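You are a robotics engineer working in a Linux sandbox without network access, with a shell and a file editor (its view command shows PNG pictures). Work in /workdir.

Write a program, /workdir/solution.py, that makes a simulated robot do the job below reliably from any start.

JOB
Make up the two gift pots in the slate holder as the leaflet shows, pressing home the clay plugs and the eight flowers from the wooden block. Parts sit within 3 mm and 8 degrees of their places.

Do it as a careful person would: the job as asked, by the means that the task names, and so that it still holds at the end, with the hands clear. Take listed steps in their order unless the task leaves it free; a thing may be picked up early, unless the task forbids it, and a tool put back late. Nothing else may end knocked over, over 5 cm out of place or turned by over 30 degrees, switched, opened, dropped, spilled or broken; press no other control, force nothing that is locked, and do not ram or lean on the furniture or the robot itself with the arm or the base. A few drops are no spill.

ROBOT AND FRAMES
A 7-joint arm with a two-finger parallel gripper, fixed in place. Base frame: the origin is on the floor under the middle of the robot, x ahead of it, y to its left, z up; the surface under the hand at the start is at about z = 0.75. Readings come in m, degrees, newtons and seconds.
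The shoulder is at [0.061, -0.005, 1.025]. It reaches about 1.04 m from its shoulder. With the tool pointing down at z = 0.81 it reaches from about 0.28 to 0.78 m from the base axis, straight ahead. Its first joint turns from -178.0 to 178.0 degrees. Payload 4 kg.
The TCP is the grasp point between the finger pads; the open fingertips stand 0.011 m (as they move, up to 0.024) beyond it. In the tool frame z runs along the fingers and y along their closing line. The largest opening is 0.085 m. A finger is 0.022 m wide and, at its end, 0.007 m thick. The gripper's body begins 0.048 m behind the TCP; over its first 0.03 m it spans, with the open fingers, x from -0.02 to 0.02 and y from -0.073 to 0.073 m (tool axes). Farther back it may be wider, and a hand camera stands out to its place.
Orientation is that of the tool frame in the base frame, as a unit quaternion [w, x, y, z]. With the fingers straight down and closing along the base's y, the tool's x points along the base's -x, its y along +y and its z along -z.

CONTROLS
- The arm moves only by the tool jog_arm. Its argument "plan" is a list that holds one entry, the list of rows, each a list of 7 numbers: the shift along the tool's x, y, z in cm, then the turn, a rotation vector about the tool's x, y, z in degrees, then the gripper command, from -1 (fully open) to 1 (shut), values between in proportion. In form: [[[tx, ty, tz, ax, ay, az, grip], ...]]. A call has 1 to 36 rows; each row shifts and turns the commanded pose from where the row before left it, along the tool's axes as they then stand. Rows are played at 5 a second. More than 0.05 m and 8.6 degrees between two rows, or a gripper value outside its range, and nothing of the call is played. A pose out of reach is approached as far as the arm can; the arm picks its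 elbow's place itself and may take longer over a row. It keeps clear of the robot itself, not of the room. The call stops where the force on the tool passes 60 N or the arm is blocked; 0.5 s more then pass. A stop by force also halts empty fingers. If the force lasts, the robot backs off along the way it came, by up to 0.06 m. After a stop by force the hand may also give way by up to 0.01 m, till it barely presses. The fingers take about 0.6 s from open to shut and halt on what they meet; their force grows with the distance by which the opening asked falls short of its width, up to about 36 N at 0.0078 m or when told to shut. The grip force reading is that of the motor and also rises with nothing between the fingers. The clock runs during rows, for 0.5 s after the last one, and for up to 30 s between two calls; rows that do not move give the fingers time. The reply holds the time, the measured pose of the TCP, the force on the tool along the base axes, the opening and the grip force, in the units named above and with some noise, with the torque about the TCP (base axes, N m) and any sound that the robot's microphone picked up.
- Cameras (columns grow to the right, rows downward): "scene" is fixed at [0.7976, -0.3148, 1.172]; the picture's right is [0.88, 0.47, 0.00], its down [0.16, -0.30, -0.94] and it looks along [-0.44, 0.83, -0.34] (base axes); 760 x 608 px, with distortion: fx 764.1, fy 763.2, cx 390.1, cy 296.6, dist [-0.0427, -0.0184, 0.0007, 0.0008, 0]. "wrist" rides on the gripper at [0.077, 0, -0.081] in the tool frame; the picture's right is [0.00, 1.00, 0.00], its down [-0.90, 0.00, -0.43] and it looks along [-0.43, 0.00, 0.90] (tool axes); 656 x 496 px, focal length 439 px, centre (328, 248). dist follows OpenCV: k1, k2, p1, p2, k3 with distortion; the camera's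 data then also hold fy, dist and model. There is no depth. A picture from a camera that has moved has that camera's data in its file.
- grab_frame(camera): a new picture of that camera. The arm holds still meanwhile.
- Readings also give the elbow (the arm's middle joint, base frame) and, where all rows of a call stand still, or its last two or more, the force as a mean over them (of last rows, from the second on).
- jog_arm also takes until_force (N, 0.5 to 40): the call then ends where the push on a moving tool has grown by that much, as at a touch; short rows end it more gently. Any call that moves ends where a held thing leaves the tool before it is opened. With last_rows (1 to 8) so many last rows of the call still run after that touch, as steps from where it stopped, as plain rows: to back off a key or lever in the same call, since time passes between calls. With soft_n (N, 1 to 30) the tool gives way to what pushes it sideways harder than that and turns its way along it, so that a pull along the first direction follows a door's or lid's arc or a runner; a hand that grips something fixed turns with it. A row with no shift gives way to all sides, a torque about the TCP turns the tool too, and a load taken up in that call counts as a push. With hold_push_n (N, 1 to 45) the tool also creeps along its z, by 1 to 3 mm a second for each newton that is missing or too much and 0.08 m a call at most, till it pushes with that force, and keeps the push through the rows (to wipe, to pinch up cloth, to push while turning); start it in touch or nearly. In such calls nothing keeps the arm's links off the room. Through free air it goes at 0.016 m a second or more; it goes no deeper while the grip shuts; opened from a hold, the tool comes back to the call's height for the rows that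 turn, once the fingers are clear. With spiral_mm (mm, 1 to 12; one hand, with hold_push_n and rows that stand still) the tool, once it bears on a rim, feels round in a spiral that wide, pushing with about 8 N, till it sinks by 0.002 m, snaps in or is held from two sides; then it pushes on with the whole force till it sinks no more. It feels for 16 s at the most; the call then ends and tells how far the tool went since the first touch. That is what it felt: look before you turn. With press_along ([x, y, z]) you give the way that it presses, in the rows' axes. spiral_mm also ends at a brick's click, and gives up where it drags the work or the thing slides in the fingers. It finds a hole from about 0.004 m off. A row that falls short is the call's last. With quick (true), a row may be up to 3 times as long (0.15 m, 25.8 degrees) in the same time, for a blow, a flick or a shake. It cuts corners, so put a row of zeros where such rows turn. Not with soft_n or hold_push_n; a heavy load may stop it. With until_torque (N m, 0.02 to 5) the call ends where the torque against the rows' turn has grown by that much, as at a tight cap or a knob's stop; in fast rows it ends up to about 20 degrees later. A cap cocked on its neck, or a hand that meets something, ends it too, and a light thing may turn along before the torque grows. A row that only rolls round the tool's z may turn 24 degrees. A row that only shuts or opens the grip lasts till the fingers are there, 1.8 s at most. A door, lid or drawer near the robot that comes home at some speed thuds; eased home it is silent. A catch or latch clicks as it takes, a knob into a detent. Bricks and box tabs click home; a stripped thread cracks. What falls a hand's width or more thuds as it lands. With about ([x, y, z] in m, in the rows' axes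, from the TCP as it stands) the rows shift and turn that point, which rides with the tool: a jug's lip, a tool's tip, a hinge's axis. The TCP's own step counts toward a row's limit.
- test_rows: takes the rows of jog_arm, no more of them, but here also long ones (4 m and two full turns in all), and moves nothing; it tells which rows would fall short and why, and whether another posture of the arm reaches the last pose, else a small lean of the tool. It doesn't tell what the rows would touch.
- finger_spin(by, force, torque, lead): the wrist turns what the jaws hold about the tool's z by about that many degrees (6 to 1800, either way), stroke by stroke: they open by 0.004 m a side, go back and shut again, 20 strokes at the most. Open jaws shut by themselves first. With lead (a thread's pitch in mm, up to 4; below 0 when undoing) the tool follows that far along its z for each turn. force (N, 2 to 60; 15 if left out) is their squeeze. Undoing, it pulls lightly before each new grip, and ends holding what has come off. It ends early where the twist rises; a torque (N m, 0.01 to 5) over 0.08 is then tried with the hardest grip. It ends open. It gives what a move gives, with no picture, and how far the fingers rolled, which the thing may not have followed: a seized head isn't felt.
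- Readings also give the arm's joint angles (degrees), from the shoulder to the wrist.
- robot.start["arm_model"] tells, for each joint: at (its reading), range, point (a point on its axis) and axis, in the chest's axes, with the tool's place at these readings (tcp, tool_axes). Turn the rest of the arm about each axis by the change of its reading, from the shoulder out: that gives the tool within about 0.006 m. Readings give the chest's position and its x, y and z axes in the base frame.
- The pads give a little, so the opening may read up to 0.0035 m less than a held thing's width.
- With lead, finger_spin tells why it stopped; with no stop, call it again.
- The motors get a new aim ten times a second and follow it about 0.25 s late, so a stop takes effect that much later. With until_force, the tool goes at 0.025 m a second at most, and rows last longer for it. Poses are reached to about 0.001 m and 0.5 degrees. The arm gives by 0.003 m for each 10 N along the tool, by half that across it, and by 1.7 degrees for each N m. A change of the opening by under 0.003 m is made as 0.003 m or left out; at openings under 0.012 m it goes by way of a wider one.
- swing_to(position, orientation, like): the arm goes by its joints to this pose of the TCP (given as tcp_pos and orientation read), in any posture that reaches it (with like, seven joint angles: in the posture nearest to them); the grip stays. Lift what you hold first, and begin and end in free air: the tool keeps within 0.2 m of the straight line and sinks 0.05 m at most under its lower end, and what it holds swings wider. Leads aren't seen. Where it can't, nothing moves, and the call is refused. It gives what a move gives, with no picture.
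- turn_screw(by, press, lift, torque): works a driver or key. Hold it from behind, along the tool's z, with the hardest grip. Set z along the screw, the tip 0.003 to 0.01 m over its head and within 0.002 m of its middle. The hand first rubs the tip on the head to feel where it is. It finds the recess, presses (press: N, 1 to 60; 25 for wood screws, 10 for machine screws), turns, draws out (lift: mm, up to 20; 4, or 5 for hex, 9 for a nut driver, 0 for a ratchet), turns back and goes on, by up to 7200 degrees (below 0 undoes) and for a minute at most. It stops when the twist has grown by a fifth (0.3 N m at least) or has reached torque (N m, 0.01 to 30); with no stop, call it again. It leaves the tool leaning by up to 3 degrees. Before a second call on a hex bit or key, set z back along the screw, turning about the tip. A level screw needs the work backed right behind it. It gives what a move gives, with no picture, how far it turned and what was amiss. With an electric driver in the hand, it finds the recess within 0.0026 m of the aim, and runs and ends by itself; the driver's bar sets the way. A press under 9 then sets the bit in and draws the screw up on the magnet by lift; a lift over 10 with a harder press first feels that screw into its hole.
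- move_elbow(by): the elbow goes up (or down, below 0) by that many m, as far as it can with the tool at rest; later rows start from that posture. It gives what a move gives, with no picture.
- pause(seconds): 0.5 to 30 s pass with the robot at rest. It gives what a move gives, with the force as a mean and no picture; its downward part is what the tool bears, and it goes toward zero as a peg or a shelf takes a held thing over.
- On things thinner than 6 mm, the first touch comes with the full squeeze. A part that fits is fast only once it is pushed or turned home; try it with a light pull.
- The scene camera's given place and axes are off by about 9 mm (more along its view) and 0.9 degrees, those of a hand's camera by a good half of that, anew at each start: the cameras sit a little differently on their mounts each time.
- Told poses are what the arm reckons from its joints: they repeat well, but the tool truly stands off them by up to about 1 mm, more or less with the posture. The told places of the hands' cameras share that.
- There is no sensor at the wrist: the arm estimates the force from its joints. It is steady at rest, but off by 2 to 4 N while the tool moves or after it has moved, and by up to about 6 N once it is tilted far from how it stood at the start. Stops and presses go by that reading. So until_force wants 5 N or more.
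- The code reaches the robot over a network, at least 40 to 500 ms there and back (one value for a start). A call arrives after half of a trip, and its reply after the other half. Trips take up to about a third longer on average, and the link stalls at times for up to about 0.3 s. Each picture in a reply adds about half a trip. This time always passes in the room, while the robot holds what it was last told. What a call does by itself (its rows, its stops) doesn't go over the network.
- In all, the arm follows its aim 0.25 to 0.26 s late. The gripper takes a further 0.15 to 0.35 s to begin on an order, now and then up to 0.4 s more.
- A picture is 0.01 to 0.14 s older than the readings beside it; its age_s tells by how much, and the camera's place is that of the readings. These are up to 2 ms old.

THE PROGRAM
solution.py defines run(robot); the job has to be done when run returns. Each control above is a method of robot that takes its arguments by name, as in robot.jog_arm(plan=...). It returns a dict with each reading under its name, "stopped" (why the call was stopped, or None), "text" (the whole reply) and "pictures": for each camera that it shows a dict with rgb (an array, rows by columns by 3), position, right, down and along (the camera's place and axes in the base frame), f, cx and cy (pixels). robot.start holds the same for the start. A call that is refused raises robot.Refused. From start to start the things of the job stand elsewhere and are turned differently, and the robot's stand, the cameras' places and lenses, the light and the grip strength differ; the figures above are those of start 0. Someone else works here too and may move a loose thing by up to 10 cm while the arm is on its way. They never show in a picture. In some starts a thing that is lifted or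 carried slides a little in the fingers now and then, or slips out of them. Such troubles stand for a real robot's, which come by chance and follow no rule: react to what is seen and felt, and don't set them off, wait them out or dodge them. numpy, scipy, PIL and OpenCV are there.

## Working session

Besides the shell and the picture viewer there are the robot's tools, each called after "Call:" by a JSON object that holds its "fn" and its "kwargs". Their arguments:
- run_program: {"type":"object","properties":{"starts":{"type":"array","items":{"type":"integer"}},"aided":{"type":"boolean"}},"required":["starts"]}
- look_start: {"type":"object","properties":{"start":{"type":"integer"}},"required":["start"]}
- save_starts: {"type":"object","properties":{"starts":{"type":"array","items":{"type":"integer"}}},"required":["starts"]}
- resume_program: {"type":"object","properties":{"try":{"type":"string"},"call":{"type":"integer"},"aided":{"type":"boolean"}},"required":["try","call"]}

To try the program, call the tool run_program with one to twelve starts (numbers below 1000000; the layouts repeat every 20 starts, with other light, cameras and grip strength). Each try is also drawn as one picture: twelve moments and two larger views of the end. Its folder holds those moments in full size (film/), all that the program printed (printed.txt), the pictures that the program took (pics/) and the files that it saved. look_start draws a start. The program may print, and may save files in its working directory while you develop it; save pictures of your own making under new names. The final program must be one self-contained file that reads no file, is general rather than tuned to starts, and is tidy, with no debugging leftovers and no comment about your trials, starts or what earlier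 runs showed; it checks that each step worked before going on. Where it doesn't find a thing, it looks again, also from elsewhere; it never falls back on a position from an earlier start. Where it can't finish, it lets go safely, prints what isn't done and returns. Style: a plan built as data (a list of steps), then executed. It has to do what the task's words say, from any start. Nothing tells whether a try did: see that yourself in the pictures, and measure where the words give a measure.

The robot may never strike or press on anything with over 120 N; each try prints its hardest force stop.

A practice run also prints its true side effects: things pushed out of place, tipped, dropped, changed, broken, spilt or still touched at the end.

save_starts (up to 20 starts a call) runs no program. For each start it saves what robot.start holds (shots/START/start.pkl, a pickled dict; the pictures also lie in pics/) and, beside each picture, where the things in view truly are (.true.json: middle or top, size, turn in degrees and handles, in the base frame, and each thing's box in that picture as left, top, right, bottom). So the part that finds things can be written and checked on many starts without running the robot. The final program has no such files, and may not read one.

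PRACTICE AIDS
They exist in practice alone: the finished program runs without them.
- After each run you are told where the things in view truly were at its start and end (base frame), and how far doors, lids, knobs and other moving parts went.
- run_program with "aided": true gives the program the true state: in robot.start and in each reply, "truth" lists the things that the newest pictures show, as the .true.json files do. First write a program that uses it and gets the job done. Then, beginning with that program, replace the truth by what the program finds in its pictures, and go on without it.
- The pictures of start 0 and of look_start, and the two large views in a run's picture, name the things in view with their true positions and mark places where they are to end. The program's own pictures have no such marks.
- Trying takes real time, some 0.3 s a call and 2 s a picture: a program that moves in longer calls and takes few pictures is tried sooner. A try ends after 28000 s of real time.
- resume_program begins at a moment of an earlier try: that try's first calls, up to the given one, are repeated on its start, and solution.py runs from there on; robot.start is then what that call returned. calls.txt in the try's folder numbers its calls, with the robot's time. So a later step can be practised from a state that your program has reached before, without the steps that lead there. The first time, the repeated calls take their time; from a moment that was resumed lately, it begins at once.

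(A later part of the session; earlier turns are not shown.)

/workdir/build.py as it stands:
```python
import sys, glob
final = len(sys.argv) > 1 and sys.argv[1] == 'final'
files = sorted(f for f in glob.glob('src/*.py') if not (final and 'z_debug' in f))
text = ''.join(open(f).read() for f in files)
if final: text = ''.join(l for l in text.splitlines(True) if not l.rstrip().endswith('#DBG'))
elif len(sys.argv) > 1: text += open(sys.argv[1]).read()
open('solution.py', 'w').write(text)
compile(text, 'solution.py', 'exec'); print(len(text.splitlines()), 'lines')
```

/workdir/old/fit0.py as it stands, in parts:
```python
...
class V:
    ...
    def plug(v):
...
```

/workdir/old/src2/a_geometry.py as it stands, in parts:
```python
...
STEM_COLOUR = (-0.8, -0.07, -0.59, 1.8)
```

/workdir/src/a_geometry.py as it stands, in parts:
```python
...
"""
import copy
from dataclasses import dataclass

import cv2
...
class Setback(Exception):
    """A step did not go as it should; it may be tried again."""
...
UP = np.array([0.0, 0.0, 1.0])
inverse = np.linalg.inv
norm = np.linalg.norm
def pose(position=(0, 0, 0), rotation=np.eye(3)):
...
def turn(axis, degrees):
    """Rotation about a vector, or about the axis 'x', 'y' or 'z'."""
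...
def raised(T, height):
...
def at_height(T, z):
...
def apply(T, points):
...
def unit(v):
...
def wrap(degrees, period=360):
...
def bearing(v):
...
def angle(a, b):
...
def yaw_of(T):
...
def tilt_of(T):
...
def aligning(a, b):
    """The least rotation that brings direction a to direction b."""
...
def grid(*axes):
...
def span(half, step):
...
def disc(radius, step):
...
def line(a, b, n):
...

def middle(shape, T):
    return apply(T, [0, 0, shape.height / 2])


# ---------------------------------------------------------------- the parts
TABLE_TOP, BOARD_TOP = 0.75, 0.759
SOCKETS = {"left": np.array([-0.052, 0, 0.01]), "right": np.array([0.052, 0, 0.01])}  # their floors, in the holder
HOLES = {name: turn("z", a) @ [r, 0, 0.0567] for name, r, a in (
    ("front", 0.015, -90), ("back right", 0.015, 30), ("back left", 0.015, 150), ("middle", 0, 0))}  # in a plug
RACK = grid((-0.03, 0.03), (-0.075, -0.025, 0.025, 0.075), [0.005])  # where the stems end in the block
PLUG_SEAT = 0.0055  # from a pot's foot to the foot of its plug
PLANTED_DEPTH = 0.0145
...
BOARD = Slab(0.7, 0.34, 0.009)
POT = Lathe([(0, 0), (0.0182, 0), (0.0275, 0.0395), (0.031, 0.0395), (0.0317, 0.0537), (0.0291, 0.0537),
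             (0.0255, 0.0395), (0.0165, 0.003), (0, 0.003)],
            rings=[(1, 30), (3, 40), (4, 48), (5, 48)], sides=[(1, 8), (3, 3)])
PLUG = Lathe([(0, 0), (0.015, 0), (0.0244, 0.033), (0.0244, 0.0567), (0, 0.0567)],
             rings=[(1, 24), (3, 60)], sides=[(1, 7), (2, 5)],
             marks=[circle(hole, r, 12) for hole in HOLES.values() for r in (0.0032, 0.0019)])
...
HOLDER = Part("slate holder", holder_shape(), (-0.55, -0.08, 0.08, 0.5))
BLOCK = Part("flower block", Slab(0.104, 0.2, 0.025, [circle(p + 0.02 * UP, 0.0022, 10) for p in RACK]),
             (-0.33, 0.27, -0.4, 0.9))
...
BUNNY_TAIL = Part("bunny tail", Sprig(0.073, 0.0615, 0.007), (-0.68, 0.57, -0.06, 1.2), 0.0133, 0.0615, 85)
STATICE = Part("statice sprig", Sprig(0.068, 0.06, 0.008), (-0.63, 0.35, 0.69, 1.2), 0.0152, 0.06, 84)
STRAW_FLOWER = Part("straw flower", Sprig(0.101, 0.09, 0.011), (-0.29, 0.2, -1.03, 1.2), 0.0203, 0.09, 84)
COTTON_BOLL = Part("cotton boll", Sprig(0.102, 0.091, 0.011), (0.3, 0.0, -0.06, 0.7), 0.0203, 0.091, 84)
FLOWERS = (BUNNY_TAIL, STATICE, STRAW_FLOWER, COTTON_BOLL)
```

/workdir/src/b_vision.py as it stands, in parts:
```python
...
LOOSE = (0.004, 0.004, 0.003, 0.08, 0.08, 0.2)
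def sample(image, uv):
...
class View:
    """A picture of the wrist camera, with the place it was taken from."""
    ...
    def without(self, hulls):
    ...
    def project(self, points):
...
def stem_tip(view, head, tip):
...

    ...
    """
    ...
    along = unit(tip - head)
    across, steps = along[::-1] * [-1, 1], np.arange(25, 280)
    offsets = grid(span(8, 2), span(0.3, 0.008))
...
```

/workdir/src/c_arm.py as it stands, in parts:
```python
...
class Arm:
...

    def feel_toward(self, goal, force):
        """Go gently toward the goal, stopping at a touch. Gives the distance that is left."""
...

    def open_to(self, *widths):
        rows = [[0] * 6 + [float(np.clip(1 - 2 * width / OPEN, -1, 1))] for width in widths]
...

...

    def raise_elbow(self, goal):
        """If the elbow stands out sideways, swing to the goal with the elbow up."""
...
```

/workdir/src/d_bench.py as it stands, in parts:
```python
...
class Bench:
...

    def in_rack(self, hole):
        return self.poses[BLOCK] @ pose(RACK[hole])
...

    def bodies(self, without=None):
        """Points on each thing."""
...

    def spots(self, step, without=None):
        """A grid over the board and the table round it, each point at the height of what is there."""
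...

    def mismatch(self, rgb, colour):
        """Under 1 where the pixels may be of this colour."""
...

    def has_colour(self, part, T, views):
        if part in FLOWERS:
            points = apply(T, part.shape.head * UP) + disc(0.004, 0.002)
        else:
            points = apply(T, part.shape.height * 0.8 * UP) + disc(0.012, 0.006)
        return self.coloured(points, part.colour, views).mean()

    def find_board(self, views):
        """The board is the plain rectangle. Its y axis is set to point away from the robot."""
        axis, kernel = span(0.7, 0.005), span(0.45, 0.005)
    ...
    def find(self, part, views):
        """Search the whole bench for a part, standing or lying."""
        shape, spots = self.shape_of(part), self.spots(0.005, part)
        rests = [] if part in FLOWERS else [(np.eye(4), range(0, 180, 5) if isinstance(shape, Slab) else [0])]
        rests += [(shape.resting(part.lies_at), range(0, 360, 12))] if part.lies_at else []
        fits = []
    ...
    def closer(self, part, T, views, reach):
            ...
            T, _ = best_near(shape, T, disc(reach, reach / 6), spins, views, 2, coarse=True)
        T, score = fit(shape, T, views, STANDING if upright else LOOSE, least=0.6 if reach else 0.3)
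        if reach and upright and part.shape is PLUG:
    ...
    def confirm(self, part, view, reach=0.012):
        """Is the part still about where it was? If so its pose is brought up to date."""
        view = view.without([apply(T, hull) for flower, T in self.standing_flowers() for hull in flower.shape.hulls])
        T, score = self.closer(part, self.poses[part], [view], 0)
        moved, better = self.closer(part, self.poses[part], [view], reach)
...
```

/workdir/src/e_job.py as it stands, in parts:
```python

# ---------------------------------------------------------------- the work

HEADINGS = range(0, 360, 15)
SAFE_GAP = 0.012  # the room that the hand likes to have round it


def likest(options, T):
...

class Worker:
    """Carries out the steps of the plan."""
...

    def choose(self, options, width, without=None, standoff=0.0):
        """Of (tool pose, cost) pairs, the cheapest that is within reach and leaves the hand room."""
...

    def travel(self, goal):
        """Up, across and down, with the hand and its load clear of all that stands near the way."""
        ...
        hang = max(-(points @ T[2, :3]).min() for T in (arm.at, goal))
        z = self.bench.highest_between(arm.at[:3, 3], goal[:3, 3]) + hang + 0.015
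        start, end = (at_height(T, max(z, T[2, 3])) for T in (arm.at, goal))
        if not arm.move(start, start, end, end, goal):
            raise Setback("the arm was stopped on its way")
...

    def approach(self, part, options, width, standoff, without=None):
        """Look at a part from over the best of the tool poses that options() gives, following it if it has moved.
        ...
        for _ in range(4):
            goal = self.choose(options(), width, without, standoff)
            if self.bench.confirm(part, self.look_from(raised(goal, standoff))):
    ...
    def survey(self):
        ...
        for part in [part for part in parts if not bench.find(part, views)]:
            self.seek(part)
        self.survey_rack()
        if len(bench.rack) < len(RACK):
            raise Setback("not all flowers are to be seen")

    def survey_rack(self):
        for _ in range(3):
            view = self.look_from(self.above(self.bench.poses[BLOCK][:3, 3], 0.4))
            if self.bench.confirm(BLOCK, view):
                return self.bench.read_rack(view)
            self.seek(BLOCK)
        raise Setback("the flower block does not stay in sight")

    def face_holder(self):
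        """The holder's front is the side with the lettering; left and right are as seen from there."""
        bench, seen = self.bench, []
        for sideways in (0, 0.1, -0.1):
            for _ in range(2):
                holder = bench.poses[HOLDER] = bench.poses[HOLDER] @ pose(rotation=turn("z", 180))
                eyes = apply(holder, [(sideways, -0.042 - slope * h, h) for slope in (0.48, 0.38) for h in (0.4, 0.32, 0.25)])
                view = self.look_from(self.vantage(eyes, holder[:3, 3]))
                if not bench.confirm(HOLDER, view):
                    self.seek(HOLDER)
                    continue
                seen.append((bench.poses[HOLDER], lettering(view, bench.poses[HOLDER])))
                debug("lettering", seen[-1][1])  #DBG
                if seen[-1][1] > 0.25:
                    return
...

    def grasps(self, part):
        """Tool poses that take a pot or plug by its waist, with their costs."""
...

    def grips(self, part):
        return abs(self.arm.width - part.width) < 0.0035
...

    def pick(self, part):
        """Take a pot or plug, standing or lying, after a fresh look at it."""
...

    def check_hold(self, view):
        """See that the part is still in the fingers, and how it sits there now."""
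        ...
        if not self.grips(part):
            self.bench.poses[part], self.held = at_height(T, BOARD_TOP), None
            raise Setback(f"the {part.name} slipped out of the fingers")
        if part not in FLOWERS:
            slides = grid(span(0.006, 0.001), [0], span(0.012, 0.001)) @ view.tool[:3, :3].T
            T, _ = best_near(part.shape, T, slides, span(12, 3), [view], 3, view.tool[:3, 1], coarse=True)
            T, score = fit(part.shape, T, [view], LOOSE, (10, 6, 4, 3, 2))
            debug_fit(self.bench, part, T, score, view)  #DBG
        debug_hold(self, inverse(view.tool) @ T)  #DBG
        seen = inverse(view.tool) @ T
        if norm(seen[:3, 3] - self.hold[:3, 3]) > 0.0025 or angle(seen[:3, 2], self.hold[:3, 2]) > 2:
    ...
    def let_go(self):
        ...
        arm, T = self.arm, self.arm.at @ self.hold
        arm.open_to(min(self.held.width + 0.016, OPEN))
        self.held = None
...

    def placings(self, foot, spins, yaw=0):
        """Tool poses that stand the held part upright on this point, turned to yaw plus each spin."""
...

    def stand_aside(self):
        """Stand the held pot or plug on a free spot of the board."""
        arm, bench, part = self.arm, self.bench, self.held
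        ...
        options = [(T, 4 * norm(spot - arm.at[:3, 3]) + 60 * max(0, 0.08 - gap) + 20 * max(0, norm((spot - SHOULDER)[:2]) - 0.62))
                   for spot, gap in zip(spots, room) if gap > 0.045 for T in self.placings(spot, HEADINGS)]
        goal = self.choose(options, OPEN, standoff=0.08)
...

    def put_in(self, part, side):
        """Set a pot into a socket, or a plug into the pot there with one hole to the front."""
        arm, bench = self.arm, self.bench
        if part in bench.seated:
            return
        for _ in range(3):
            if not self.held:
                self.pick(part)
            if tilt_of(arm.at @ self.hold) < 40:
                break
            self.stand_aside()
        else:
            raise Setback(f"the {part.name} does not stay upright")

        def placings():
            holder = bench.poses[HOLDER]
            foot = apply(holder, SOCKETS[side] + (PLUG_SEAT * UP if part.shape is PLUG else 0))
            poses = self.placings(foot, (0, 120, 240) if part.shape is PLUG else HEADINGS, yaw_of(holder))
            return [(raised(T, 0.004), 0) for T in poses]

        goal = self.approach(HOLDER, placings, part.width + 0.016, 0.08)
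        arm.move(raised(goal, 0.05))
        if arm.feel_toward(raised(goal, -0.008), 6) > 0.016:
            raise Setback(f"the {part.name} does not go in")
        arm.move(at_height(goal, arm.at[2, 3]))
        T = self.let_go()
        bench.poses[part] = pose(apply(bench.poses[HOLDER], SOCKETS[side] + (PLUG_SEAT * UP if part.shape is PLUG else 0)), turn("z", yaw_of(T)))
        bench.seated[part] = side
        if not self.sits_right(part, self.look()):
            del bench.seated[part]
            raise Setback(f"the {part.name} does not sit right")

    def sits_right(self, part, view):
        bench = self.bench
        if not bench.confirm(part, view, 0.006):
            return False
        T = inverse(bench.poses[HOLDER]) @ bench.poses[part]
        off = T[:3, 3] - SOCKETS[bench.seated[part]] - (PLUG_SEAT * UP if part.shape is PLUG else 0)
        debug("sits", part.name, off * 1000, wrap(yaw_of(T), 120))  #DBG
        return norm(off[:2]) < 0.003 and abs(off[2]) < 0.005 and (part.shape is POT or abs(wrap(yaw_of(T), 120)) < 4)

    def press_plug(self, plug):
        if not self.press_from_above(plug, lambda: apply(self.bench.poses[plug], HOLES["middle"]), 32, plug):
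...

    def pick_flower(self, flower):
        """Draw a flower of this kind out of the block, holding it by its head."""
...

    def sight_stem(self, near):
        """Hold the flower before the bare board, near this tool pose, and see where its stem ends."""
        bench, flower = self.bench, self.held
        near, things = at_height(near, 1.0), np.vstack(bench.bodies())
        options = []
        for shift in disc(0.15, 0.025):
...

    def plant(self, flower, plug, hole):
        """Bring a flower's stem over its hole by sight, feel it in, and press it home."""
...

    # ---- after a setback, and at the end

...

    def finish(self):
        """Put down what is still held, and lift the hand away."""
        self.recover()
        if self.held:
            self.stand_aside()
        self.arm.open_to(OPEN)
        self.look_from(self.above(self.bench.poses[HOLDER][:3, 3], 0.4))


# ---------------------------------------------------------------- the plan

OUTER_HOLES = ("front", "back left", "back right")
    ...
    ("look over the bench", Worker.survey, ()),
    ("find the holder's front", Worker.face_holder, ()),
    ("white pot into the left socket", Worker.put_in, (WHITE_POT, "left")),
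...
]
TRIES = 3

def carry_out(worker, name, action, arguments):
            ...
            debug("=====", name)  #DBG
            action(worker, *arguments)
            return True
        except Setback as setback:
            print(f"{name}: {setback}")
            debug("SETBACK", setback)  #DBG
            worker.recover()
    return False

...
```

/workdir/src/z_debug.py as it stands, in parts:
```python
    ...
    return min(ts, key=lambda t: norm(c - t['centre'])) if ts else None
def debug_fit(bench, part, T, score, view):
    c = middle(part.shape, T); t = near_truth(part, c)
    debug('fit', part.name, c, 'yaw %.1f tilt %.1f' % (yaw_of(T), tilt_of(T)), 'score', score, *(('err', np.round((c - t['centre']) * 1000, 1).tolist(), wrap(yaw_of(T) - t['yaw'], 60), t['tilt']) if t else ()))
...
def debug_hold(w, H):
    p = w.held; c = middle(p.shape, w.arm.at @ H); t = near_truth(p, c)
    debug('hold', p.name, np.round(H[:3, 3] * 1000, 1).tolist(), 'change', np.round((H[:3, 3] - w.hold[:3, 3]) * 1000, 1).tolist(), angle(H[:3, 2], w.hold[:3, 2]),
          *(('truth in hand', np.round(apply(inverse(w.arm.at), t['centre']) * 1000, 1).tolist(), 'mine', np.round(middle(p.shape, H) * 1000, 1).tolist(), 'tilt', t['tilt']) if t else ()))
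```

View /workdir/v/a.png

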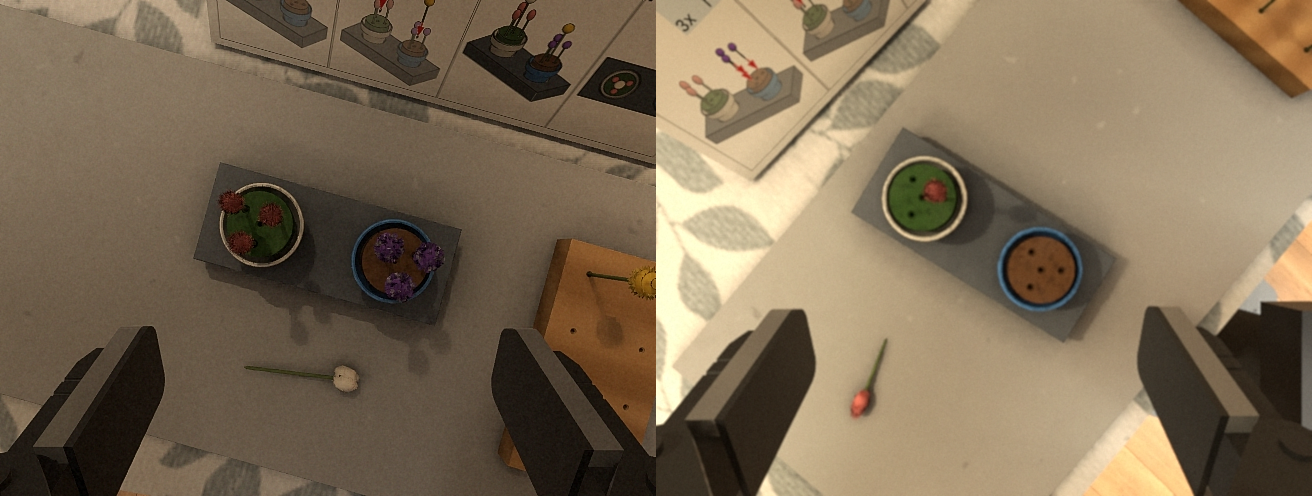

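```bash
cd /workdir; grep -h " head " runs/019*/debug.txt | awk '{print $3}' | sort -n | head -4 | tr '\n' ' '; python3 - <<'EOF'
def sub(path, pairs):
    s=open(path).read()
    for a,b in pairs:
        if isinstance(a,tuple):
            i=s.index(a[0]); j=s.index(a[1],i) if a[1] else len(s); s=s[:i]+b+s[j:]
        else:
            assert s.count(a)==1,(a,s.count(a)); s=s.replace(a,b)
    open(path,'w').write(s)
open('edit.py','w').write('''def sub(path, pairs):
    s=open(path).read()
    for a,b in pairs:
        if isinstance(a,tuple):
            i=s.index(a[0]); j=s.index(a[1],i) if a[1] else len(s); s=s[:i]+b+s[j:]
        else:
            assert s.count(a)==1,(a,s.count(a)); s=s.replace(a,b)
    open(path,'w').write(s)
''')
sub('src/a_geometry.py',[
('''def middle(shape, T):
    return apply(T, [0, 0, shape.height / 2])
''','''def middle(shape, T):
    """The middle of a shape at pose T; of a flower, the middle of its head."""
    return apply(T, [0, 0, shape.head if isinstance(shape, Sprig) else shape.height / 2])
'''),
('FLOWERS = (BUNNY_TAIL, STATICE, STRAW_FLOWER, COTTON_BOLL)','FLOWERS = {BUNNY_TAIL: 3, STATICE: 3, STRAW_FLOWER: 1, COTTON_BOLL: 1}  # how many of each there are'),
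])
sub('src/z_debug.py',[
("c = middle(part.shape, T); t","c = centre(part.shape, T); t"),
("c = middle(p.shape, w.arm.at @ H)","c = centre(p.shape, w.arm.at @ H)"),
("np.round(middle(p.shape, H)","np.round(centre(p.shape, H)"),
("def debug_fit","def centre(shape, T): return apply(T, [0, 0, shape.height / 2])\ndef debug_fit"),
])
sub('src/b_vision.py',[("np.arange(25, 280)","np.arange(25, 320)")])
sub('src/d_bench.py',[
(('    def spots(self','    def mismatch'),'''    def spots(self, part):
        """A grid over the board and the table round it, each point at the height at which the part would rest there."""
        points = apply(self.board, grid(span(0.49, 0.005), span(0.24, 0.005), [0]))
        bases = [] if isinstance(part.shape, Slab) else [base for base in (HOLDER, BLOCK) if base in self.poses]
        for slab, T in [(BOARD, self.board)] + [(base.shape, self.poses[base]) for base in bases]:
            over = (np.abs(apply(inverse(T), points)) < slab.size / 2 + 0.003)[:, :2].all(axis=1)
            points[over, 2] = T[2, 3] + slab.height
        if HOLDER in bases and isinstance(part.shape, Lathe):
            points = np.vstack([points] + [self.seat(part, side) for side in SOCKETS])
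        return points

'''),
('''    def in_rack(self, hole):''','''    def seat(self, part, side):
        """Where the foot of a pot or plug belongs."""
        return apply(self.poses[HOLDER], SOCKETS[side] + (PLUG_SEAT * UP if part.shape is PLUG else 0))

    def in_rack(self, hole):'''),
('''    def bodies(self''','''    def has_lost(self, flower):
        return [kind for kind, _ in self.standing_flowers()].count(flower) < FLOWERS[flower]

    def past_flowers(self, view):
        return view.without([apply(T, hull) for flower, T in self.standing_flowers() for hull in flower.shape.hulls])

    def bodies(self'''),
("points = apply(T, part.shape.head * UP) + disc(0.004, 0.002)","points = middle(part.shape, T) + disc(0.004, 0.002)"),
("shape, spots = self.shape_of(part), self.spots(0.005, part)","shape, spots, views = self.shape_of(part), self.spots(part), [self.past_flowers(view) for view in views]"),
("range(0, 360, 12))] if","range(0, 360, 3 if part in FLOWERS else 12))] if"),
("STANDING if upright else LOOSE, least","STANDING if upright or part in FLOWERS else LOOSE, least"),
("        view = view.without([apply(T, hull) for flower, T in self.standing_flowers() for hull in flower.shape.hulls])\n","        view = self.past_flowers(view)\n"),
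])
sub('src/c_arm.py',[
(('    def feel_toward','    def open_to'),'''    def feel_toward(self, goal, force, step=0.004):
        """Go gently toward the goal, stopping at a touch. Gives the distance that is left."""
        self.move(goal, step=step, until_force=force)
        return norm(self.at[:3, 3] - goal[:3, 3])

'''),
(('    def raise_elbow',None),'''    def raise_elbow(self, goal=None):
        """If the elbow stands out sideways, bring it up: with the tool at rest, or else by a swing to the goal."""
        if abs(self.reply["joint angles"][2]) < 40:
            return
        if goal is not None:
            x, y, z, w = Rotation.from_matrix(goal[:3, :3]).as_quat().tolist()
            like = [float(azimuth(goal)), 15, 0, 60, 0, 90, 0]
            with suppress(self.robot.Refused):
                return self.read(self.robot.swing_to(position=goal[:3, 3].tolist(), orientation=[w, x, y, z], like=like))
        with suppress(self.robot.Refused):
            self.read(self.robot.move_elbow(by=0.2))
'''),
])
sub('src/a_geometry.py',[("import copy\n","import copy\nfrom contextlib import suppress\n")])
EOF
python3 build.py; cat > t_lief.py <<'EOF'
import sys,time
from util import *
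import solution as S
from solution import *
S.DBG['f']=sys.stdout
def tp(t,h): return pose([*t['centre'][:2],t['centre'][2]-h/2],turn('z',t['yaw']))
for run,flower in (('019_start69',COTTON_BOLL),('019_start78',BUNNY_TAIL)):
    V=views(run); p,m,w,tr=V[max(V)]; S.DBG['truth']=tr
    b=Bench(); g=lambda k:[t for t in tr if t['name'].startswith(k)][0]
    b.board=tp(g('grey'),0.009); b.poses[HOLDER]=tp(g('slate'),0.03)
    v=View(p,m); v=v.without([apply(v.tool,x) for x in finger_boxes(w)])
    top = apply(b.board, grid(span(0.33, 0.01), span(0.15, 0.01), [BOARD.height])); b.grey=np.median(sample(v.rgb, v.project(top))[v.shows(v.project(top))],axis=0)
    for f in FLOWERS:
        t=time.time(); ok=b.find(f,[v]); print(run,f.name,ok,'%.1fs'%(time.time()-t))
        if ok: debug_fit(b,f,b.poses[f],0,v); del b.poses[f]
EOF
python3 t_lief.py
```

```text
0.846 0.923 0.923 0.923 1261 lines
0 find bunny tail [0.297 0.257 0]
019_start69 bunny tail False 0.7s
0 find statice sprig [0.188 0 0]
019_start69 statice sprig False 0.5s
0 find straw flower [0 0]
019_start69 straw flower False 0.2s
0 find cotton boll [0.768 0.574 0.556]
019_start69 cotton boll True 3.2s
0 fit cotton boll [0.1785 0.4622 0.7649] yaw -34.4 tilt 84.0 score 0 err [1.5 0.2 -0.1] -16.4 84
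0 find bunny tail [0.782 0.776 0.148]
019_start78 bunny tail True 0.4s
0 fit bunny tail [0.1139 0.6188 0.7626] yaw 157.3 tilt 85.0 score 0 err [2.9 0.8 -0.4] 27.3 85
0 find statice sprig []
019_start78 statice sprig False 0.0s
0 find straw flower []
019_start78 straw flower False 0.0s
0 find cotton boll [0.623 0.551 0.52]
019_start78 cotton boll True 3.4s
0 fit cotton boll [0.378  0.2659 0.7646] yaw -135.3 tilt 84.0 score 0 err [-154 -51.1 -50.4] 25.7 2
```

```bash
cd /workdir; cat >> t_lief.py <<'EOF'
        if ok:
            b.find(f,[v]); T=b.poses.pop(f)
            pts=apply(T,line([0,0,0.005],[0,0,f.shape.head-0.015],8)[:,:3]); log=np.log((sample(v.smooth,v.project(pts))+4)/(b.grey+4))
            print(np.round(np.stack([log.mean(-1),log[:,0]-log[:,1],log[:,2]-log[:,1]]),2))
EOF
python3 t_lief.py | grep -A4 fit | grep -v find
```

```text
0 fit cotton boll [0.1785 0.4622 0.7649] yaw -34.4 tilt 84.0 score 0 err [1.5 0.2 -0.1] -16.4 84
[[-0.62 -0.62 -0.6  -0.62 -0.58 -0.59 -0.64 -0.67]
 [-0.12 -0.1  -0.16 -0.1  -0.12 -0.12 -0.14 -0.12]
 [-0.41 -0.41 -0.39 -0.41 -0.36 -0.36 -0.41 -0.38]]
--
0 fit bunny tail [0.1139 0.6188 0.7626] yaw 157.3 tilt 85.0 score 0 err [2.9 0.8 -0.4] 27.3 85
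[[-0.51 -0.63 -0.59 -0.53 -0.49 -0.49 -0.56 -0.56]
 [-0.04 -0.06 -0.06 -0.07 -0.08 -0.07 -0.07 -0.07]
 [-0.22 -0.27 -0.26 -0.26 -0.29 -0.27 -0.3  -0.3 ]]
--
0 fit cotton boll [0.378  0.2659 0.7646] yaw -135.3 tilt 84.0 score 0 err [-154 -51.1 -50.4] 25.7 2
[[-0.39 -0.38 -0.42 -0.43 -0.42 -0.4  -0.39 -0.37]
 [ 0.    0.01  0.01  0.    0.    0.    0.    0.  ]
 [ 0.03  0.02  0.01  0.02  0.03  0.03  0.03  0.03]]
```

```bash
cd /workdir; python3 - <<'EOF'
from edit import sub
sub('src/a_geometry.py',[
('FLOWERS = {','STEM_COLOUR = (-0.7, -0.12, -0.45, 0.7)\nFLOWERS = {'),
])
sub('src/d_bench.py',[
(('    def has_colour','    def find_board'),'''    def has_colour(self, part, T, views):
        """The share of the part at pose T that has its colour. A lying flower must show its stem, too."""
        if part not in FLOWERS:
            return self.coloured(apply(T, part.shape.height * 0.8 * UP) + disc(0.012, 0.006), part.colour, views).mean()
        head = self.coloured(middle(part.shape, T) + disc(0.004, 0.002), part.colour, views).mean()
        stem = self.coloured(apply(T, line([0, 0, 0], (part.waist - 0.015) * UP, 12)[:, :3]), STEM_COLOUR, views).mean()
        return head if tilt_of(T) < 20 else min(head, stem)

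'''),
])
sub('src/e_job.py',[
('''SAFE_GAP = 0.012  # the room that the hand likes to have round it
''','''SAFE_GAP = 0.012  # the room that the hand likes to have round it
RELEASE = 0.012  # how far the fingers open to let go
'''),
(('    def choose(self','    def travel'),'''    def cheapest(self, options, width, without=None, standoff=0.0, sequel=None):
        """Of (tool pose, cost) pairs the cheapest within reach, with its cost.

        Lack of room for the hand adds to the cost, and so does what sequel(pose) gives for the move that is to follow.
        """
        obstacles = self.bench.obstacles(without) if self.bench.poses else np.zeros((0, 3))
        priced = [(T, cost + abs(roll_of(T)) / 200 + abs(roll_of(T) - roll_of(self.arm.at)) / 200) for T, cost in options]
        choice, least = None, np.inf
        for T, cost in sorted(priced, key=lambda option: option[1]):
            if cost < least and within_reach(T) and within_reach(raised(T, standoff)):
                gap = np.clip(clearance(T, width, obstacles), 0, SAFE_GAP)
                cost += 2.5 * (SAFE_GAP - gap) / (gap + 0.001)
                cost += sequel(T) if sequel and cost < least else 0
                choice, least = (T, cost) if cost < least else (choice, least)
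        return choice, least

    def choose(self, options, width, without=None, standoff=0.0, sequel=None):
        choice, _ = self.cheapest(options, width, without, standoff, sequel)
        if choice is None:
            raise Setback("out of reach")
        debug("choose", choice[:3, 3], "roll", roll_of(choice), "lean", 180 - tilt_of(choice), "gap", clearance(choice, width, self.bench.obstacles(without)) if self.bench.poses else 1, "cost", _)  #DBG
        return choice

'''),
("+ hang + 0.015","+ hang + 0.02"),
("arm.move(start, start, end, end, goal)","arm.move(start, start, end, end, end, goal)"),
("def approach(self, part, options, width, standoff, without=None):","def approach(self, part, options, width, standoff, without=None, sequel=None):"),
("goal = self.choose(options(), width, without, standoff)","goal = self.choose(options(), width, without, standoff, sequel)"),
('''            self.seek(part)
        self.survey_rack()
        if len(bench.rack) < len(RACK):
            raise Setback("not all flowers are to be seen")
''','''            self.seek(part)

    def true_up_camera(self):
        """A thing must seem to be in the same place with the hand turned either way: adjust the camera's mount so."""
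        arm, bench = self.arm, self.bench
        part = min((HOLDER, BLOCK), key=lambda part: abs(norm((bench.poses[part][:3, 3] - SHOULDER)[:2]) - 0.45))
        out = (bench.poses[part][:3, 3] - SHOULDER) * [1, 1, 0]
        spot = np.r_[SHOULDER[:2] + unit(out[:2]) * np.clip(norm(out), 0.35, 0.64), 0.96]
        places, slopes = [], []
        for side in (90, -90):
            view = self.look_from(pose(spot, hand_down(bearing(out) + side)))
            if not bench.confirm(part, view):
                self.seek(part)
                raise Setback(f"the {part.name} has moved")
            places.append(middle(part.shape, bench.poses[part]))
            slopes.append(np.cross(view.tool[:3, :2].T, places[-1] - view.tool[:3, 3]).T[:2])
        error = np.r_[np.degrees(np.linalg.solve(slopes[0] - slopes[1], (places[1] - places[0])[:2])), 0]
        debug("true up", error)  #DBG
        if norm(error) > 2:
            raise Setback(f"the {part.name} has moved")
        arm.mount = pose(rotation=turn(error, norm(error))) @ arm.mount

    def count_flowers(self):
        self.survey_rack()
        if any(self.bench.has_lost(flower) for flower in FLOWERS):
            raise Setback("not all flowers are to be seen")
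'''),
(('    def grasps(self, part):','    def grips'),'''    def grasps(self, part, T):
        """Tool poses that take a part at pose T by its waist, with their costs."""
        waist, axis = apply(T, part.waist * UP), T[:3, 2]
        depth = 0.009 if part in FLOWERS else 0.013 if part.shape is POT else 0.005
        if tilt_of(T) < 20:
            tilts = (0, 8, 15, -15, -25) if part in FLOWERS else (0, 12, 20, 28, 36)
            return [(holding(waist, hand_down(heading, tilt), part.width, depth), abs(tilt) / (4 if part in FLOWERS else 8))
                    for heading in HEADINGS for tilt in tilts]
        options = []
        for heading, tilt in grid(bearing(axis) + np.array([0, 180]), span(48, 4)):
            if part in FLOWERS:
                grasp = holding(waist, hand_down(heading, tilt), part.width, depth)
                low = apply(grasp, np.vstack(finger_boxes(part.width)))[:, 2].min()
                grasp = raised(grasp, max(0, waist[2] - part.shape.radius - low))
            else:
                grasp = holding(apply(T, 0.046 * UP), hand_down(heading, tilt), part.width, 0.012)
            lean = angle(grasp[:3, 2], -axis)
            stood = pose(BOARD_TOP * UP, aligning(axis, UP) @ T[:3, :3]) @ inverse(T) @ grasp
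            if apply(stood, np.vstack(HAND_BOXES))[:, 2].min() > BOARD_TOP + 0.025:
                options.append((grasp, lean / 4 if part in FLOWERS else abs(tilt) / 30))
        return options

'''),
(('    def pick(self, part):','    def check_hold'),'''    def pick(self, part, sequel):
        """Take a loose part, standing or lying, after a fresh look at it. sequel(hold) prices what is to follow."""
        arm, bench, opening = self.arm, self.bench, min(part.width + 0.022, OPEN)
        arm.open_to(opening)
        grasp = self.approach(part, lambda: self.grasps(part, bench.poses[part]), opening, 0.07, part,
                              lambda grasp: sequel(inverse(grasp) @ bench.poses[part]))
        self.close_on(part, bench.poses[part], grasp)
        del bench.poses[part]
        arm.move(raised(arm.at, 0.02), step=0.01)

'''),
('''            self.bench.poses[part], self.held = at_height(T, BOARD_TOP), None
            raise Setback(f"the {part.name} slipped out of the fingers")
        if part not in FLOWERS:
            slides = grid(span(0.006, 0.001), [0], span(0.012, 0.001)) @ view.tool[:3, :3].T
            T, _ = best_near(part.shape, T, slides, span(12, 3), [view], 3, view.tool[:3, 1], coarse=True)
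            T, score = fit(part.shape, T, [view], LOOSE, (10, 6, 4, 3, 2))
            debug_fit(self.bench, part, T, score, view)  #DBG
        debug_hold(self, inverse(view.tool) @ T)  #DBG
''','''            self.bench.poses[part], self.held = pose([*T[:2, 3], BOARD_TOP]), None
            raise Setback(f"the {part.name} slipped out of the fingers")
        if part not in FLOWERS:
            slides = grid(span(0.006, 0.001), [0], span(0.012, 0.001)) @ view.tool[:3, :3].T
            T, _ = best_near(part.shape, T, slides, span(12, 3), [view], 3, view.tool[:3, 1], coarse=True)
            T, score = fit(part.shape, T, [view], LOOSE, (10, 6, 4, 3, 2))
            debug_fit(self.bench, part, T, score, view)  #DBG
        debug_hold(self, inverse(view.tool) @ T)  #DBG
'''),
("min(self.held.width + 0.016, OPEN)","self.held.width + RELEASE"),
(('    def placings(self, foot','    def stand_aside'),''),
("for T in self.placings(spot, HEADINGS)]","for T in placings(self.hold, spot, HEADINGS)]"),
('''"""Stand the held pot or plug on a free spot of the board."""''','''"""Stand the held part on a free spot of the board."""'''),
('''class Worker:''','''def placings(hold, foot, yaws):
    """Tool poses that stand a part, held like this, upright on a point and turned to each yaw."""
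    return [pose(foot, turn("z", yaw)) @ inverse(hold) for yaw in yaws]


class Worker:'''),
(('    def put_in(self','    def press_plug'),'''    def put_in(self, part, side):
        """Set a pot into a socket, or a plug into the pot there with one hole to the front."""
        arm, bench = self.arm, self.bench

        def seatings(hold):
            yaws = yaw_of(bench.poses[HOLDER]) + np.array((0, 120, 240) if part.shape is PLUG else HEADINGS)
            return [(T, 0) for T in placings(hold, bench.seat(part, side) + 0.004 * UP, yaws)]

        def can_be_seated(hold):
            return any(within_reach(T) and within_reach(raised(T, 0.09)) for T, _ in seatings(hold))

        for _ in range(4):
            if not self.held:
                self.pick(part, lambda hold: 0 if tilt_of(bench.poses[part]) > 20 or can_be_seated(hold) else 50)
            if tilt_of(arm.at @ self.hold) < 40 and can_be_seated(self.hold):
                break
            self.stand_aside()
        else:
            raise Setback(f"the {part.name} cannot be held so as to go in")
        goal = self.approach(HOLDER, lambda: seatings(self.hold), part.width + RELEASE, 0.08)
        arm.move(raised(goal, 0.05))
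        if arm.feel_toward(raised(goal, -0.008), 6) > 0.016:
            raise Setback(f"the {part.name} does not go in")
        arm.move(at_height(goal, arm.at[2, 3]))
        bench.poses[part] = pose(bench.seat(part, side), turn("z", yaw_of(self.let_go())))
        bench.seated[part] = side
        if not self.sits_right(part, self.look()):
            del bench.seated[part]
            raise Setback(f"the {part.name} does not sit right")

    def sits_right(self, part, view):
        bench = self.bench
        if not bench.confirm(part, view, 0.006):
            return False
        off = bench.poses[part][:3, 3] - bench.seat(part, bench.seated[part])
        skew = wrap(yaw_of(bench.poses[part]) - yaw_of(bench.poses[HOLDER]), 120) if part.shape is PLUG else 0
        debug("sits", part.name, off * 1000, skew)  #DBG
        return norm(off[:2]) < 0.003 and abs(off[2]) < 0.005 and abs(skew) < 4

'''),
(('    def pick_flower(self','    def sight_stem'),'''    def draw_flower(self, flower, sequel):
        """Draw a flower of this kind out of the block, holding it by its head."""
        arm, bench, opening = self.arm, self.bench, flower.width + 0.02
        hole = next(hole for hole in bench.rack if bench.rack[hole] is flower)
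        arm.open_to(opening)
        grasp = self.approach(BLOCK, lambda: self.grasps(flower, bench.in_rack(hole)), opening, 0.09, hole,
                              lambda grasp: sequel(inverse(grasp) @ bench.in_rack(hole)))
        del bench.rack[hole]
        self.close_on(flower, bench.in_rack(hole), grasp)
        arm.move(raised(arm.at, 0.028), step=0.007)
        self.look()  #DBG

    def fetch(self, flower, sequel):
        """Take a flower of this kind: one that has fallen, or else one from the block."""
        bench = self.bench
        if bench.has_lost(flower):
            self.survey_rack()
        if bench.has_lost(flower):
            self.seek(flower)
            self.pick(flower, sequel)
        else:
            bench.poses.pop(flower, None)
            self.draw_flower(flower, sequel)

'''),
('''        near, things = at_height(near, 1.0), np.vstack(bench.bodies())
''','''        near = pose([*near[:2, 3], 1.0], aligning(near[:3, 2], -UP) @ near[:3, :3])
        things = np.vstack(bench.bodies())
'''),
(('    def plant(self','    # ---- after a setback'),'''    def plantings(self, hold, plug, hole):
        """Tool poses that have a stem, held like this, home in its hole."""
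        foot = self.bench.in_plug(plug, hole)[:3, 3]
        outward = yaw_of(self.bench.poses[plug]) + bearing(HOLES[hole])
        stem = hand_down(outward) @ hold[:3, 2]
        upright = turn(np.cross(stem, UP), max(0, angle(stem, UP) - 1.5)) @ hand_down(outward)
        return [(pose(foot - R @ hold[:3, 3], R), 0) for R in (turn("z", heading) @ upright for heading in HEADINGS)]

    def insert(self, plug, hole):
        """Bring the held flower's stem over its hole by sight and feel it in. True if it also went home."""
        arm, bench, flower = self.arm, self.bench, self.held
        width = flower.width + RELEASE / 2
        self.sight_stem(self.choose(self.plantings(self.hold, plug, hole), width, plug, 0.06))
        home = self.approach(plug, lambda: self.plantings(self.hold, plug, hole), width, 0.06, plug)
        arm.move(raised(home, PLANTED_DEPTH + 0.008), step=0.015)
        view = self.look()
        if not bench.confirm(plug, view, 0.003):
            raise Setback(f"the {plug.name} has moved")
        error = bench.in_plug(plug, hole)[:3, 3] - (view.tool @ self.hold)[:3, 3]
        debug("aim", error * 1000)  #DBG
        home, snaps = pose(error) @ view.tool, arm.snaps
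        arm.move(raised(home, PLANTED_DEPTH + 0.006))
        for _ in range(4):
            before = arm.at[2, 3]
            left = arm.feel_toward(raised(home, 0.001), 5, step=0.0015)
            if left < 0.002 or arm.snaps > snaps or before - arm.at[2, 3] < 0.0006:
                break
        if left > 0.008 and arm.snaps == snaps and self.grips(flower):
            short = PLANTED_DEPTH - 0.001 - (arm.at[2, 3] - home[2, 3])
            debug("short", short * 1000)  #DBG
            self.hold = inverse(arm.at) @ raised(arm.at @ self.hold, short if short > -0.009 else 0)
            raise Setback(f"the {flower.name} does not go in")
        fast = self.grips(flower) and self.press(home, snaps, 22)
        debug("depth", (home[2, 3] - arm.at[2, 3] + PLANTED_DEPTH) * 1000, "snap", arm.snaps - snaps)  #DBG
        return fast

    def plant(self, flower, plug, hole):
        """Set a flower into its hole, see that it stands there, and press it home."""
        bench, fast = self.bench, False
        if (plug, hole) not in bench.planted:
            if not self.held:
                self.fetch(flower, lambda hold: self.cheapest(
                    self.plantings(hold, plug, hole), flower.width + RELEASE / 2, plug, 0.07)[1])
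            fast = self.insert(plug, hole)
            self.let_go()
            share = bench.has_colour(flower, bench.in_plug(plug, hole), [self.look()])
            debug("head", share)  #DBG
            if share < 0.3:
                raise Setback(f"the {flower.name} does not stand in its hole")
            bench.planted[plug, hole] = flower
        if not fast and not self.press_from_above(
                plug, lambda: apply(bench.in_plug(plug, hole), flower.shape.height * UP), 20, (plug, hole)):
            del bench.planted[plug, hole]
            raise Setback(f"the {flower.name} did not go home")

'''),
(('    def finish(self','# -------'),'''    def finish(self):
        """Put down what is still held, and lift the hand away."""
        self.recover()
        if self.held:
            self.stand_aside()
        self.arm.open_to(OPEN)
        self.arm.move(at_height(self.arm.at, max(self.arm.at[2, 3], 1.05)))
        self.look_from(self.above(self.bench.poses[HOLDER][:3, 3], 0.4))  #DBG


'''),
('''    ("find the holder's front"''','''    ("true up the camera", Worker.true_up_camera, ()),
    ("count the flowers", Worker.count_flowers, ()),
    ("find the holder's front"'''),
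("TRIES = 3","TRIES = 5"),
('''            action(worker, *arguments)
            return True
        except Setback as setback:
            print(f"{name}: {setback}")
            debug("SETBACK", setback)  #DBG
            worker.recover()
''','''            worker.arm.raise_elbow()
            action(worker, *arguments)
            return True
        except (Setback, worker.robot.Refused) as setback:
            print(f"{name}: {setback}")
            debug("SETBACK", setback)  #DBG
            with suppress(worker.robot.Refused):
                worker.recover()
'''),
])
EOF
python3 build.py; python3 t_lief.py | grep "^019"
```

```text
1318 lines
019_start69 bunny tail False 0.4s
019_start69 statice sprig False 0.4s
019_start69 straw flower False 0.2s
019_start69 cotton boll True 2.7s
019_start78 bunny tail True 0.3s
019_start78 statice sprig False 0.0s
019_start78 straw flower False 0.0s
019_start78 cotton boll False 2.3s
```

Call:
{"fn": "run_program", "kwargs": {"starts": [80], "aided": true}}

```text
start 80: the program ran to its end; ended at 608 s after 280 calls; force stops 0; side effects: none; picture: runs/020_start80/film.png
truly, at the start (base frame, m): slate pot holder middle [0.554, 0.44, 0.774], turned -6.0 degrees; white gift pot middle [0.122, 0.634, 0.776], turned -173.0 degrees; blue gift pot middle [0.254, 0.657, 0.786], turned 122.0 degrees; green clay plug middle [0.288, 0.454, 0.788], turned -130.0 degrees; wired bunny tail middle [0.569, 0.208, 0.801], turned -44.0 degrees; wired bunny tail middle [0.647, 0.203, 0.801], turned -44.0 degrees; wired bunny tail middle [0.638, 0.281, 0.801], turned -44.0 degrees; wired cotton boll middle [0.715, 0.275, 0.815], turned -43.0 degrees; brown clay plug middle [0.305, 0.754, 0.788], turned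 83.0 degrees; wired statice sprig middle [0.613, 0.167, 0.798], turned -44.0 degrees; wired statice sprig middle [0.603, 0.244, 0.798], turned -44.0 degrees; wired statice sprig middle [0.681, 0.239, 0.798], turned -44.0 degrees; wired straw flower middle [0.671, 0.316, 0.814], turned -44.0 degrees; flower block middle [0.642, 0.242, 0.771], turned -44.0 degrees; grey project board middle [0.461, 0.414, 0.754], turned -44.0 degrees
truly, at the end (base frame, m): slate pot holder middle [0.554, 0.44, 0.774], turned -6.0 degrees; white gift pot middle [0.504, 0.445, 0.796], turned 45.0 degrees; blue gift pot middle [0.608, 0.435, 0.796], turned 86.0 degrees; green clay plug middle [0.504, 0.445, 0.802], turned -128.0 degrees; wired bunny tail middle [0.545, 0.529, 0.763], turned -13.0 degrees; wired bunny tail middle [0.502, 0.43, 0.854], turned -25.0 degrees; wired bunny tail middle [0.492, 0.454, 0.854], turned 44.0 degrees; wired cotton boll middle [0.717, 0.275, 0.815], turned -43.0 degrees; brown clay plug middle [0.608, 0.435, 0.802], turned 113.0 degrees; wired statice sprig middle [0.613, 0.166, 0.798], turned -44.0 degrees; wired statice sprig middle [0.604, 0.243, 0.798], turned -44.0 degrees; wired statice sprig middle [0.682, 0.238, 0.798], turned -44.0 degrees; wired straw flower middle [0.673, 0.317, 0.814], turned -44.0 degrees; grey project board middle [0.461, 0.414, 0.754], turned -44.0 degrees; gift pot pair leaflet middle [0.682, 0.612, 0.883], turned -45.0 degrees; flower block middle [0.643, 0.241, 0.771], turned -44.0 degrees
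green plug into the white pot: the fingers did not get the green plug
brown plug into the blue pot: the brown plug does not go in
bunny tail into the green plug, back right: the arm was stopped on its way
bunny tail into the green plug, back right: the bunny tail slipped out of the fingers
bunny tail into the green plug, back right: the green plug does not stay in sight
bunny tail into the green plug, back right: the green plug does not stay in sight
bunny tail into the green plug, back right: the green plug does not stay in sight
clear the hand: the arm was stopped on its way
clear the hand: the bunny tail slipped out of the fingers
Not done: bunny tail into the green plug, back right; statice into the brown plug, front; statice into the brown plug, back left; statice into the brown plug, back right; cotton boll into the green plug, middle; straw flower into the brown plug, middle
```

```bash
cd /workdir; grep "true up" runs/020_start80/debug.txt; sed -n '/===== green plug into/,/===== press the brown/p' runs/020_start80/debug.txt | grep -v "direct\|heard: snap" | cut -c1-140 | awk '/press the green/{skip=1} /===== brown/{skip=0} !skip' | head -90
```

```text
7 ===== true up the camera
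11 true up [ 0.125  -0.2266  0.    ]
58 ===== green plug into the white pot
59   jog 161 [605.5 433.2 889.9] F [-1.7 -1 1.7] w 71.6 g 0 J3 13.3 J7 8
59 choose [0.2899 0.4552 0.8222] roll -3.21 lean 0.000115 gap 0.0639 cost 0.0373
60   jog 165 [290.1 454.1 891.6] F [-0.2 -0.5 0.7] w 71.6 g 0.2 J3 8 J7 1.6
61 fit green plug [0.2883 0.4536 0.787 ] yaw -9.8 tilt 0.0 score 0.798 err [0.3 -0.4 -1] 0.243 0
62   jog 167 [288.4 453.4 875.7] F [-1.8 -0.1 2] w 71.6 g 0 J3 7.7 J7 1.6
63   jog 170 [288.  453.7 824.7] F [-2 -1.8 1.2] w 71.6 g 0.1 J3 8.6 J7 2.6
64   jog 173 [288.  453.7 824.8] F [-1.9 -1.6 1.1] w 0 g 33.7 J3 8.6 J7 2.6
64 SETBACK the fingers did not get the green plug
65   jog 175 [288.  453.7 824.8] F [-1.9 -1.7 1.1] w 20 g 0.1 J3 8.6 J7 2.6
66   jog 178 [289.1 453.4 949.8] F [1.4 -1.1 2.1] w 20 g 0.1 J3 8.9 J7 0.8
66 ===== green plug into the white pot
67   jog 180 [289.2 453.4 949.5] F [1.4 -1.2 2.1] w 71.6 g 0.3 J3 8.9 J7 0.8
67 choose [0.2884 0.4536 0.8252] roll -3.28 lean 0.000115 gap 0.0668 cost 0.0169
68   jog 182 [287.9 453.5 895.6] F [-1 -1.6 -0.2] w 71.6 g 0.1 J3 7.9 J7 1.2
69 fit green plug [0.2879 0.4538 0.787 ] yaw -14.4 tilt 0.0 score 0 err [-97.1 -12.2 -1] -2.43 0
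69 choose [0.2708 0.4231 1.0529] roll -3.52 lean 25 gap 0.225 cost 0.0186
70   jog 186 [ 270.8  423.8 1052.8] F [-1.6 -2.2 0.1] w 71.6 g 0 J3 9.3 J7 -4.3
71 find green plug [0.876 0.128]
71 choose [0.3859 0.4668 0.825 ] roll 4.93 lean 0.000115 gap 0.0299 cost 0.0672
72   jog 190 [386.  466.  895.4] F [-0.6 0.9 -0.5] w 71.6 g 0 J3 10.8 J7 10.7
73 fit green plug [0.3856 0.4659 0.7872] yaw -12.4 tilt 0.0 score 0.798 err [0.6 -0.1 -0.8] -0.391 0
74   jog 192 [386.3 466.4 874.8] F [0.5 -1.2 -0.5] w 71.6 g 0.1 J3 10.5 J7 10.8
75   jog 195 [385.2 464.9 825.4] F [0.5 -0.2 -0.6] w 71.6 g 0 J3 9.6 J7 11.2
76   jog 198 [385.2 465.2 826.3] F [-1.4 -2 1.3] w 48.8 g 41.1 J3 9.5 J7 11.4
77   jog 200 [384.9 464.6 845.8] F [0.4 -1.3 -0.2] w 48.8 g 41.2 J3 9.5 J7 11.1
77 choose [0.5031 0.4438 0.845 ] roll 21.8 lean 0.359 gap 0.00325 cost 5.34
78   jog 203 [503.2 443.5 925. ] F [0.7 -1.2 -0.9] w 48.8 g 40.9 J3 8.8 J7 25.4
79 fit green plug [0.5041 0.4438 0.8856] yaw -5.2 tilt 0.1 score 0.582 err [0.1 -0.2 -0.4] 0.814 0
79 hold green plug [0.6 0.1 67.6] change [-0.6 0 0.1] 0.523 truth in hand [0.8 0.6 39] mine [0.6 -0.1 39.2] tilt 0
79 fit slate holder [0.5548 0.4398 0.7728] yaw -5.8 tilt 0.1 score 0.735 err [0.8 -0.2 -1.2] 0.169 0
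80   jog 205 [502.8 444.5 894.4] F [-1 -1.9 0.2] w 48.8 g 40.7 J3 8.6 J7 25.6
81   jog 209 [502.7 444.2 844.6] F [-0.3 -1.7 0.4] w 48.8 g 40.9 J3 8.2 J7 25.5 stopped in row 15: the force on the tool changed by as much 
82   jog 210 [502.7 444.1 844.6] F [0.2 -1 -2.4] w 48.8 g 41.2 J3 7.8 J7 26.2
83   jog 212 [502.7 444.1 844.6] F [0 -0.8 -2.2] w 60.8 g 0.1 J3 7.8 J7 26.2
84   jog 214 [503.  444.2 914.5] F [-0.4 -1.3 1.2] w 60.8 g 0.1 J3 7.7 J7 25.5
85 fit green plug [0.504  0.4439 0.8029] yaw -5.6 tilt 0.0 score 0.867 err [0 -0.1 -1.1] 0.357 0
85 sits green plug [ 0.9857 -1.2034  1.2524] 0.188
101 ===== brown plug into the blue pot
102   jog 240 [503.1 442.5 903.4] F [-0.8 -1.3 0.5] w 71.6 g 0 J3 11.2 J7 5
102 choose [0.3049 0.7508 0.8237] roll 3.06 lean 20 gap 0.047 cost 2.53
103   jog 244 [304.9 750.2 894.6] F [0 -1.2 0.8] w 71.6 g 0.1 J3 3.6 J7 5.1
104 fit brown plug [0.3053 0.7534 0.7875] yaw -36.9 tilt 0.0 score 0.834 err [0.3 -0.6 -0.5] 0.0581 0
105   jog 246 [299.8 731.7 871.7] F [1.2 -1.8 -0.4] w 71.6 g 0 J3 4.8 J7 6.4
106   jog 249 [303.3 749.1 825.2] F [0.4 -0.8 -1.5] w 71.6 g 0.1 J3 4.4 J7 6.7
107   jog 252 [303.3 748.9 825.1] F [0.3 -0.8 -1.5] w 48.8 g 41.4 J3 4.5 J7 6.7
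108   jog 254 [303.6 748.9 844.9] F [-0.8 -1.5 -1.5] w 48.8 g 41.2 J3 4.1 J7 6.8
108 choose [0.6018 0.4357 0.8432] roll -52.5 lean 19.9 gap 0.00119 cost 12.9
109   jog 259 [601.4 435.  922.8] F [0.1 -1.8 0.4] w 48.8 g 41.4 J3 31.1 J7 -51.8
110 fit brown plug [0.603  0.434  0.8833] yaw -124.1 tilt 10.0 score 0.534 err [-4 1 -1.7] 1.91 0
110 hold brown plug [-27.2 0 61.8] change [-9.3 0.1 -1.8] 10.4 truth in hand [-7.5 0.7 37.5] mine [-12.9 -0.1 37.3] tilt 0
110 fit slate holder [0.5551 0.4393 0.7714] yaw -5.7 tilt 0.1 score 0.756 err [1.1 -0.7 -2.6] 0.277 0
111   jog 261 [599.6 435.5 893.3] F [0.1 -2.1 0.3] w 48.8 g 40.8 J3 37.3 J7 -60.4
112   jog 264 [597.7 436.9 851. ] F [-2.7 0.1 -2.3] w 48.8 g 41.5 J3 36.5 J7 -61.7 stopped in row 13: the force on the tool changed by as mu
112 SETBACK the brown plug does not go in
113   jog 267 [598.6 436.2 949.5] F [-1.2 0 -0.1] w 48.8 g 41 J3 37.2 J7 -58.9
113 ===== brown plug into the blue pot
113 choose [0.6091 0.4267 0.8429] roll 67.4 lean 30.3 gap 0.00176 cost 10.2
114   jog 272 [608.9 426.8 923. ] F [1.9 -0.1 -1.7] w 48.8 g 40.7 J3 -31.5 J7 76
115 fit brown plug [0.6062 0.4366 0.8859] yaw -6.6 tilt 7.6 score 0.699 err [0.2 -0.4 -1.1] 0.435 9
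115 hold brown plug [-20.5 -0 63.5] change [6.7 -0 1.8] 7.66 truth in hand [-8.9 0.1 36.5] mine [-9.5 -0 37.4] tilt 9
115 fit slate holder [0.5546 0.4396 0.7721] yaw -5.8 tilt 0.1 score 0.824 err [0.6 -0.4 -1.9] 0.172 0
116   jog 274 [607.6 428.8 893.7] F [0.2 -1.9 -2.1] w 48.8 g 40.8 J3 -27.5 J7 73.6
117   jog 278 [607.5 429.1 847.1] F [-0.8 -1.2 1.3] w 48.8 g 41.6 J3 -27 J7 74.5 stopped in row 14: the force on the tool changed by as much
118   jog 279 [607.5 429.1 847.1] F [-0.9 -1.2 1.1] w 48.8 g 41.3 J3 -27 J7 74.5
119   jog 281 [608.2 428.9 846.5] F [-0.3 0.7 0.7] w 60.8 g 0 J3 -27.2 J7 74.8
120   jog 283 [607.9 429.1 916.8] F [-0.3 -0.6 -0.6] w 60.8 g 0.1 J3 -27.4 J7 72.8
121 fit brown plug [0.608  0.4338 0.8028] yaw -6.6 tilt 0.0 score 0.929 err [0 -0.2 -1.2] 0.369 0
121 sits brown plug [ 1.7 -0.6  1.9] -0.802
121 ===== press the brown plug home
```

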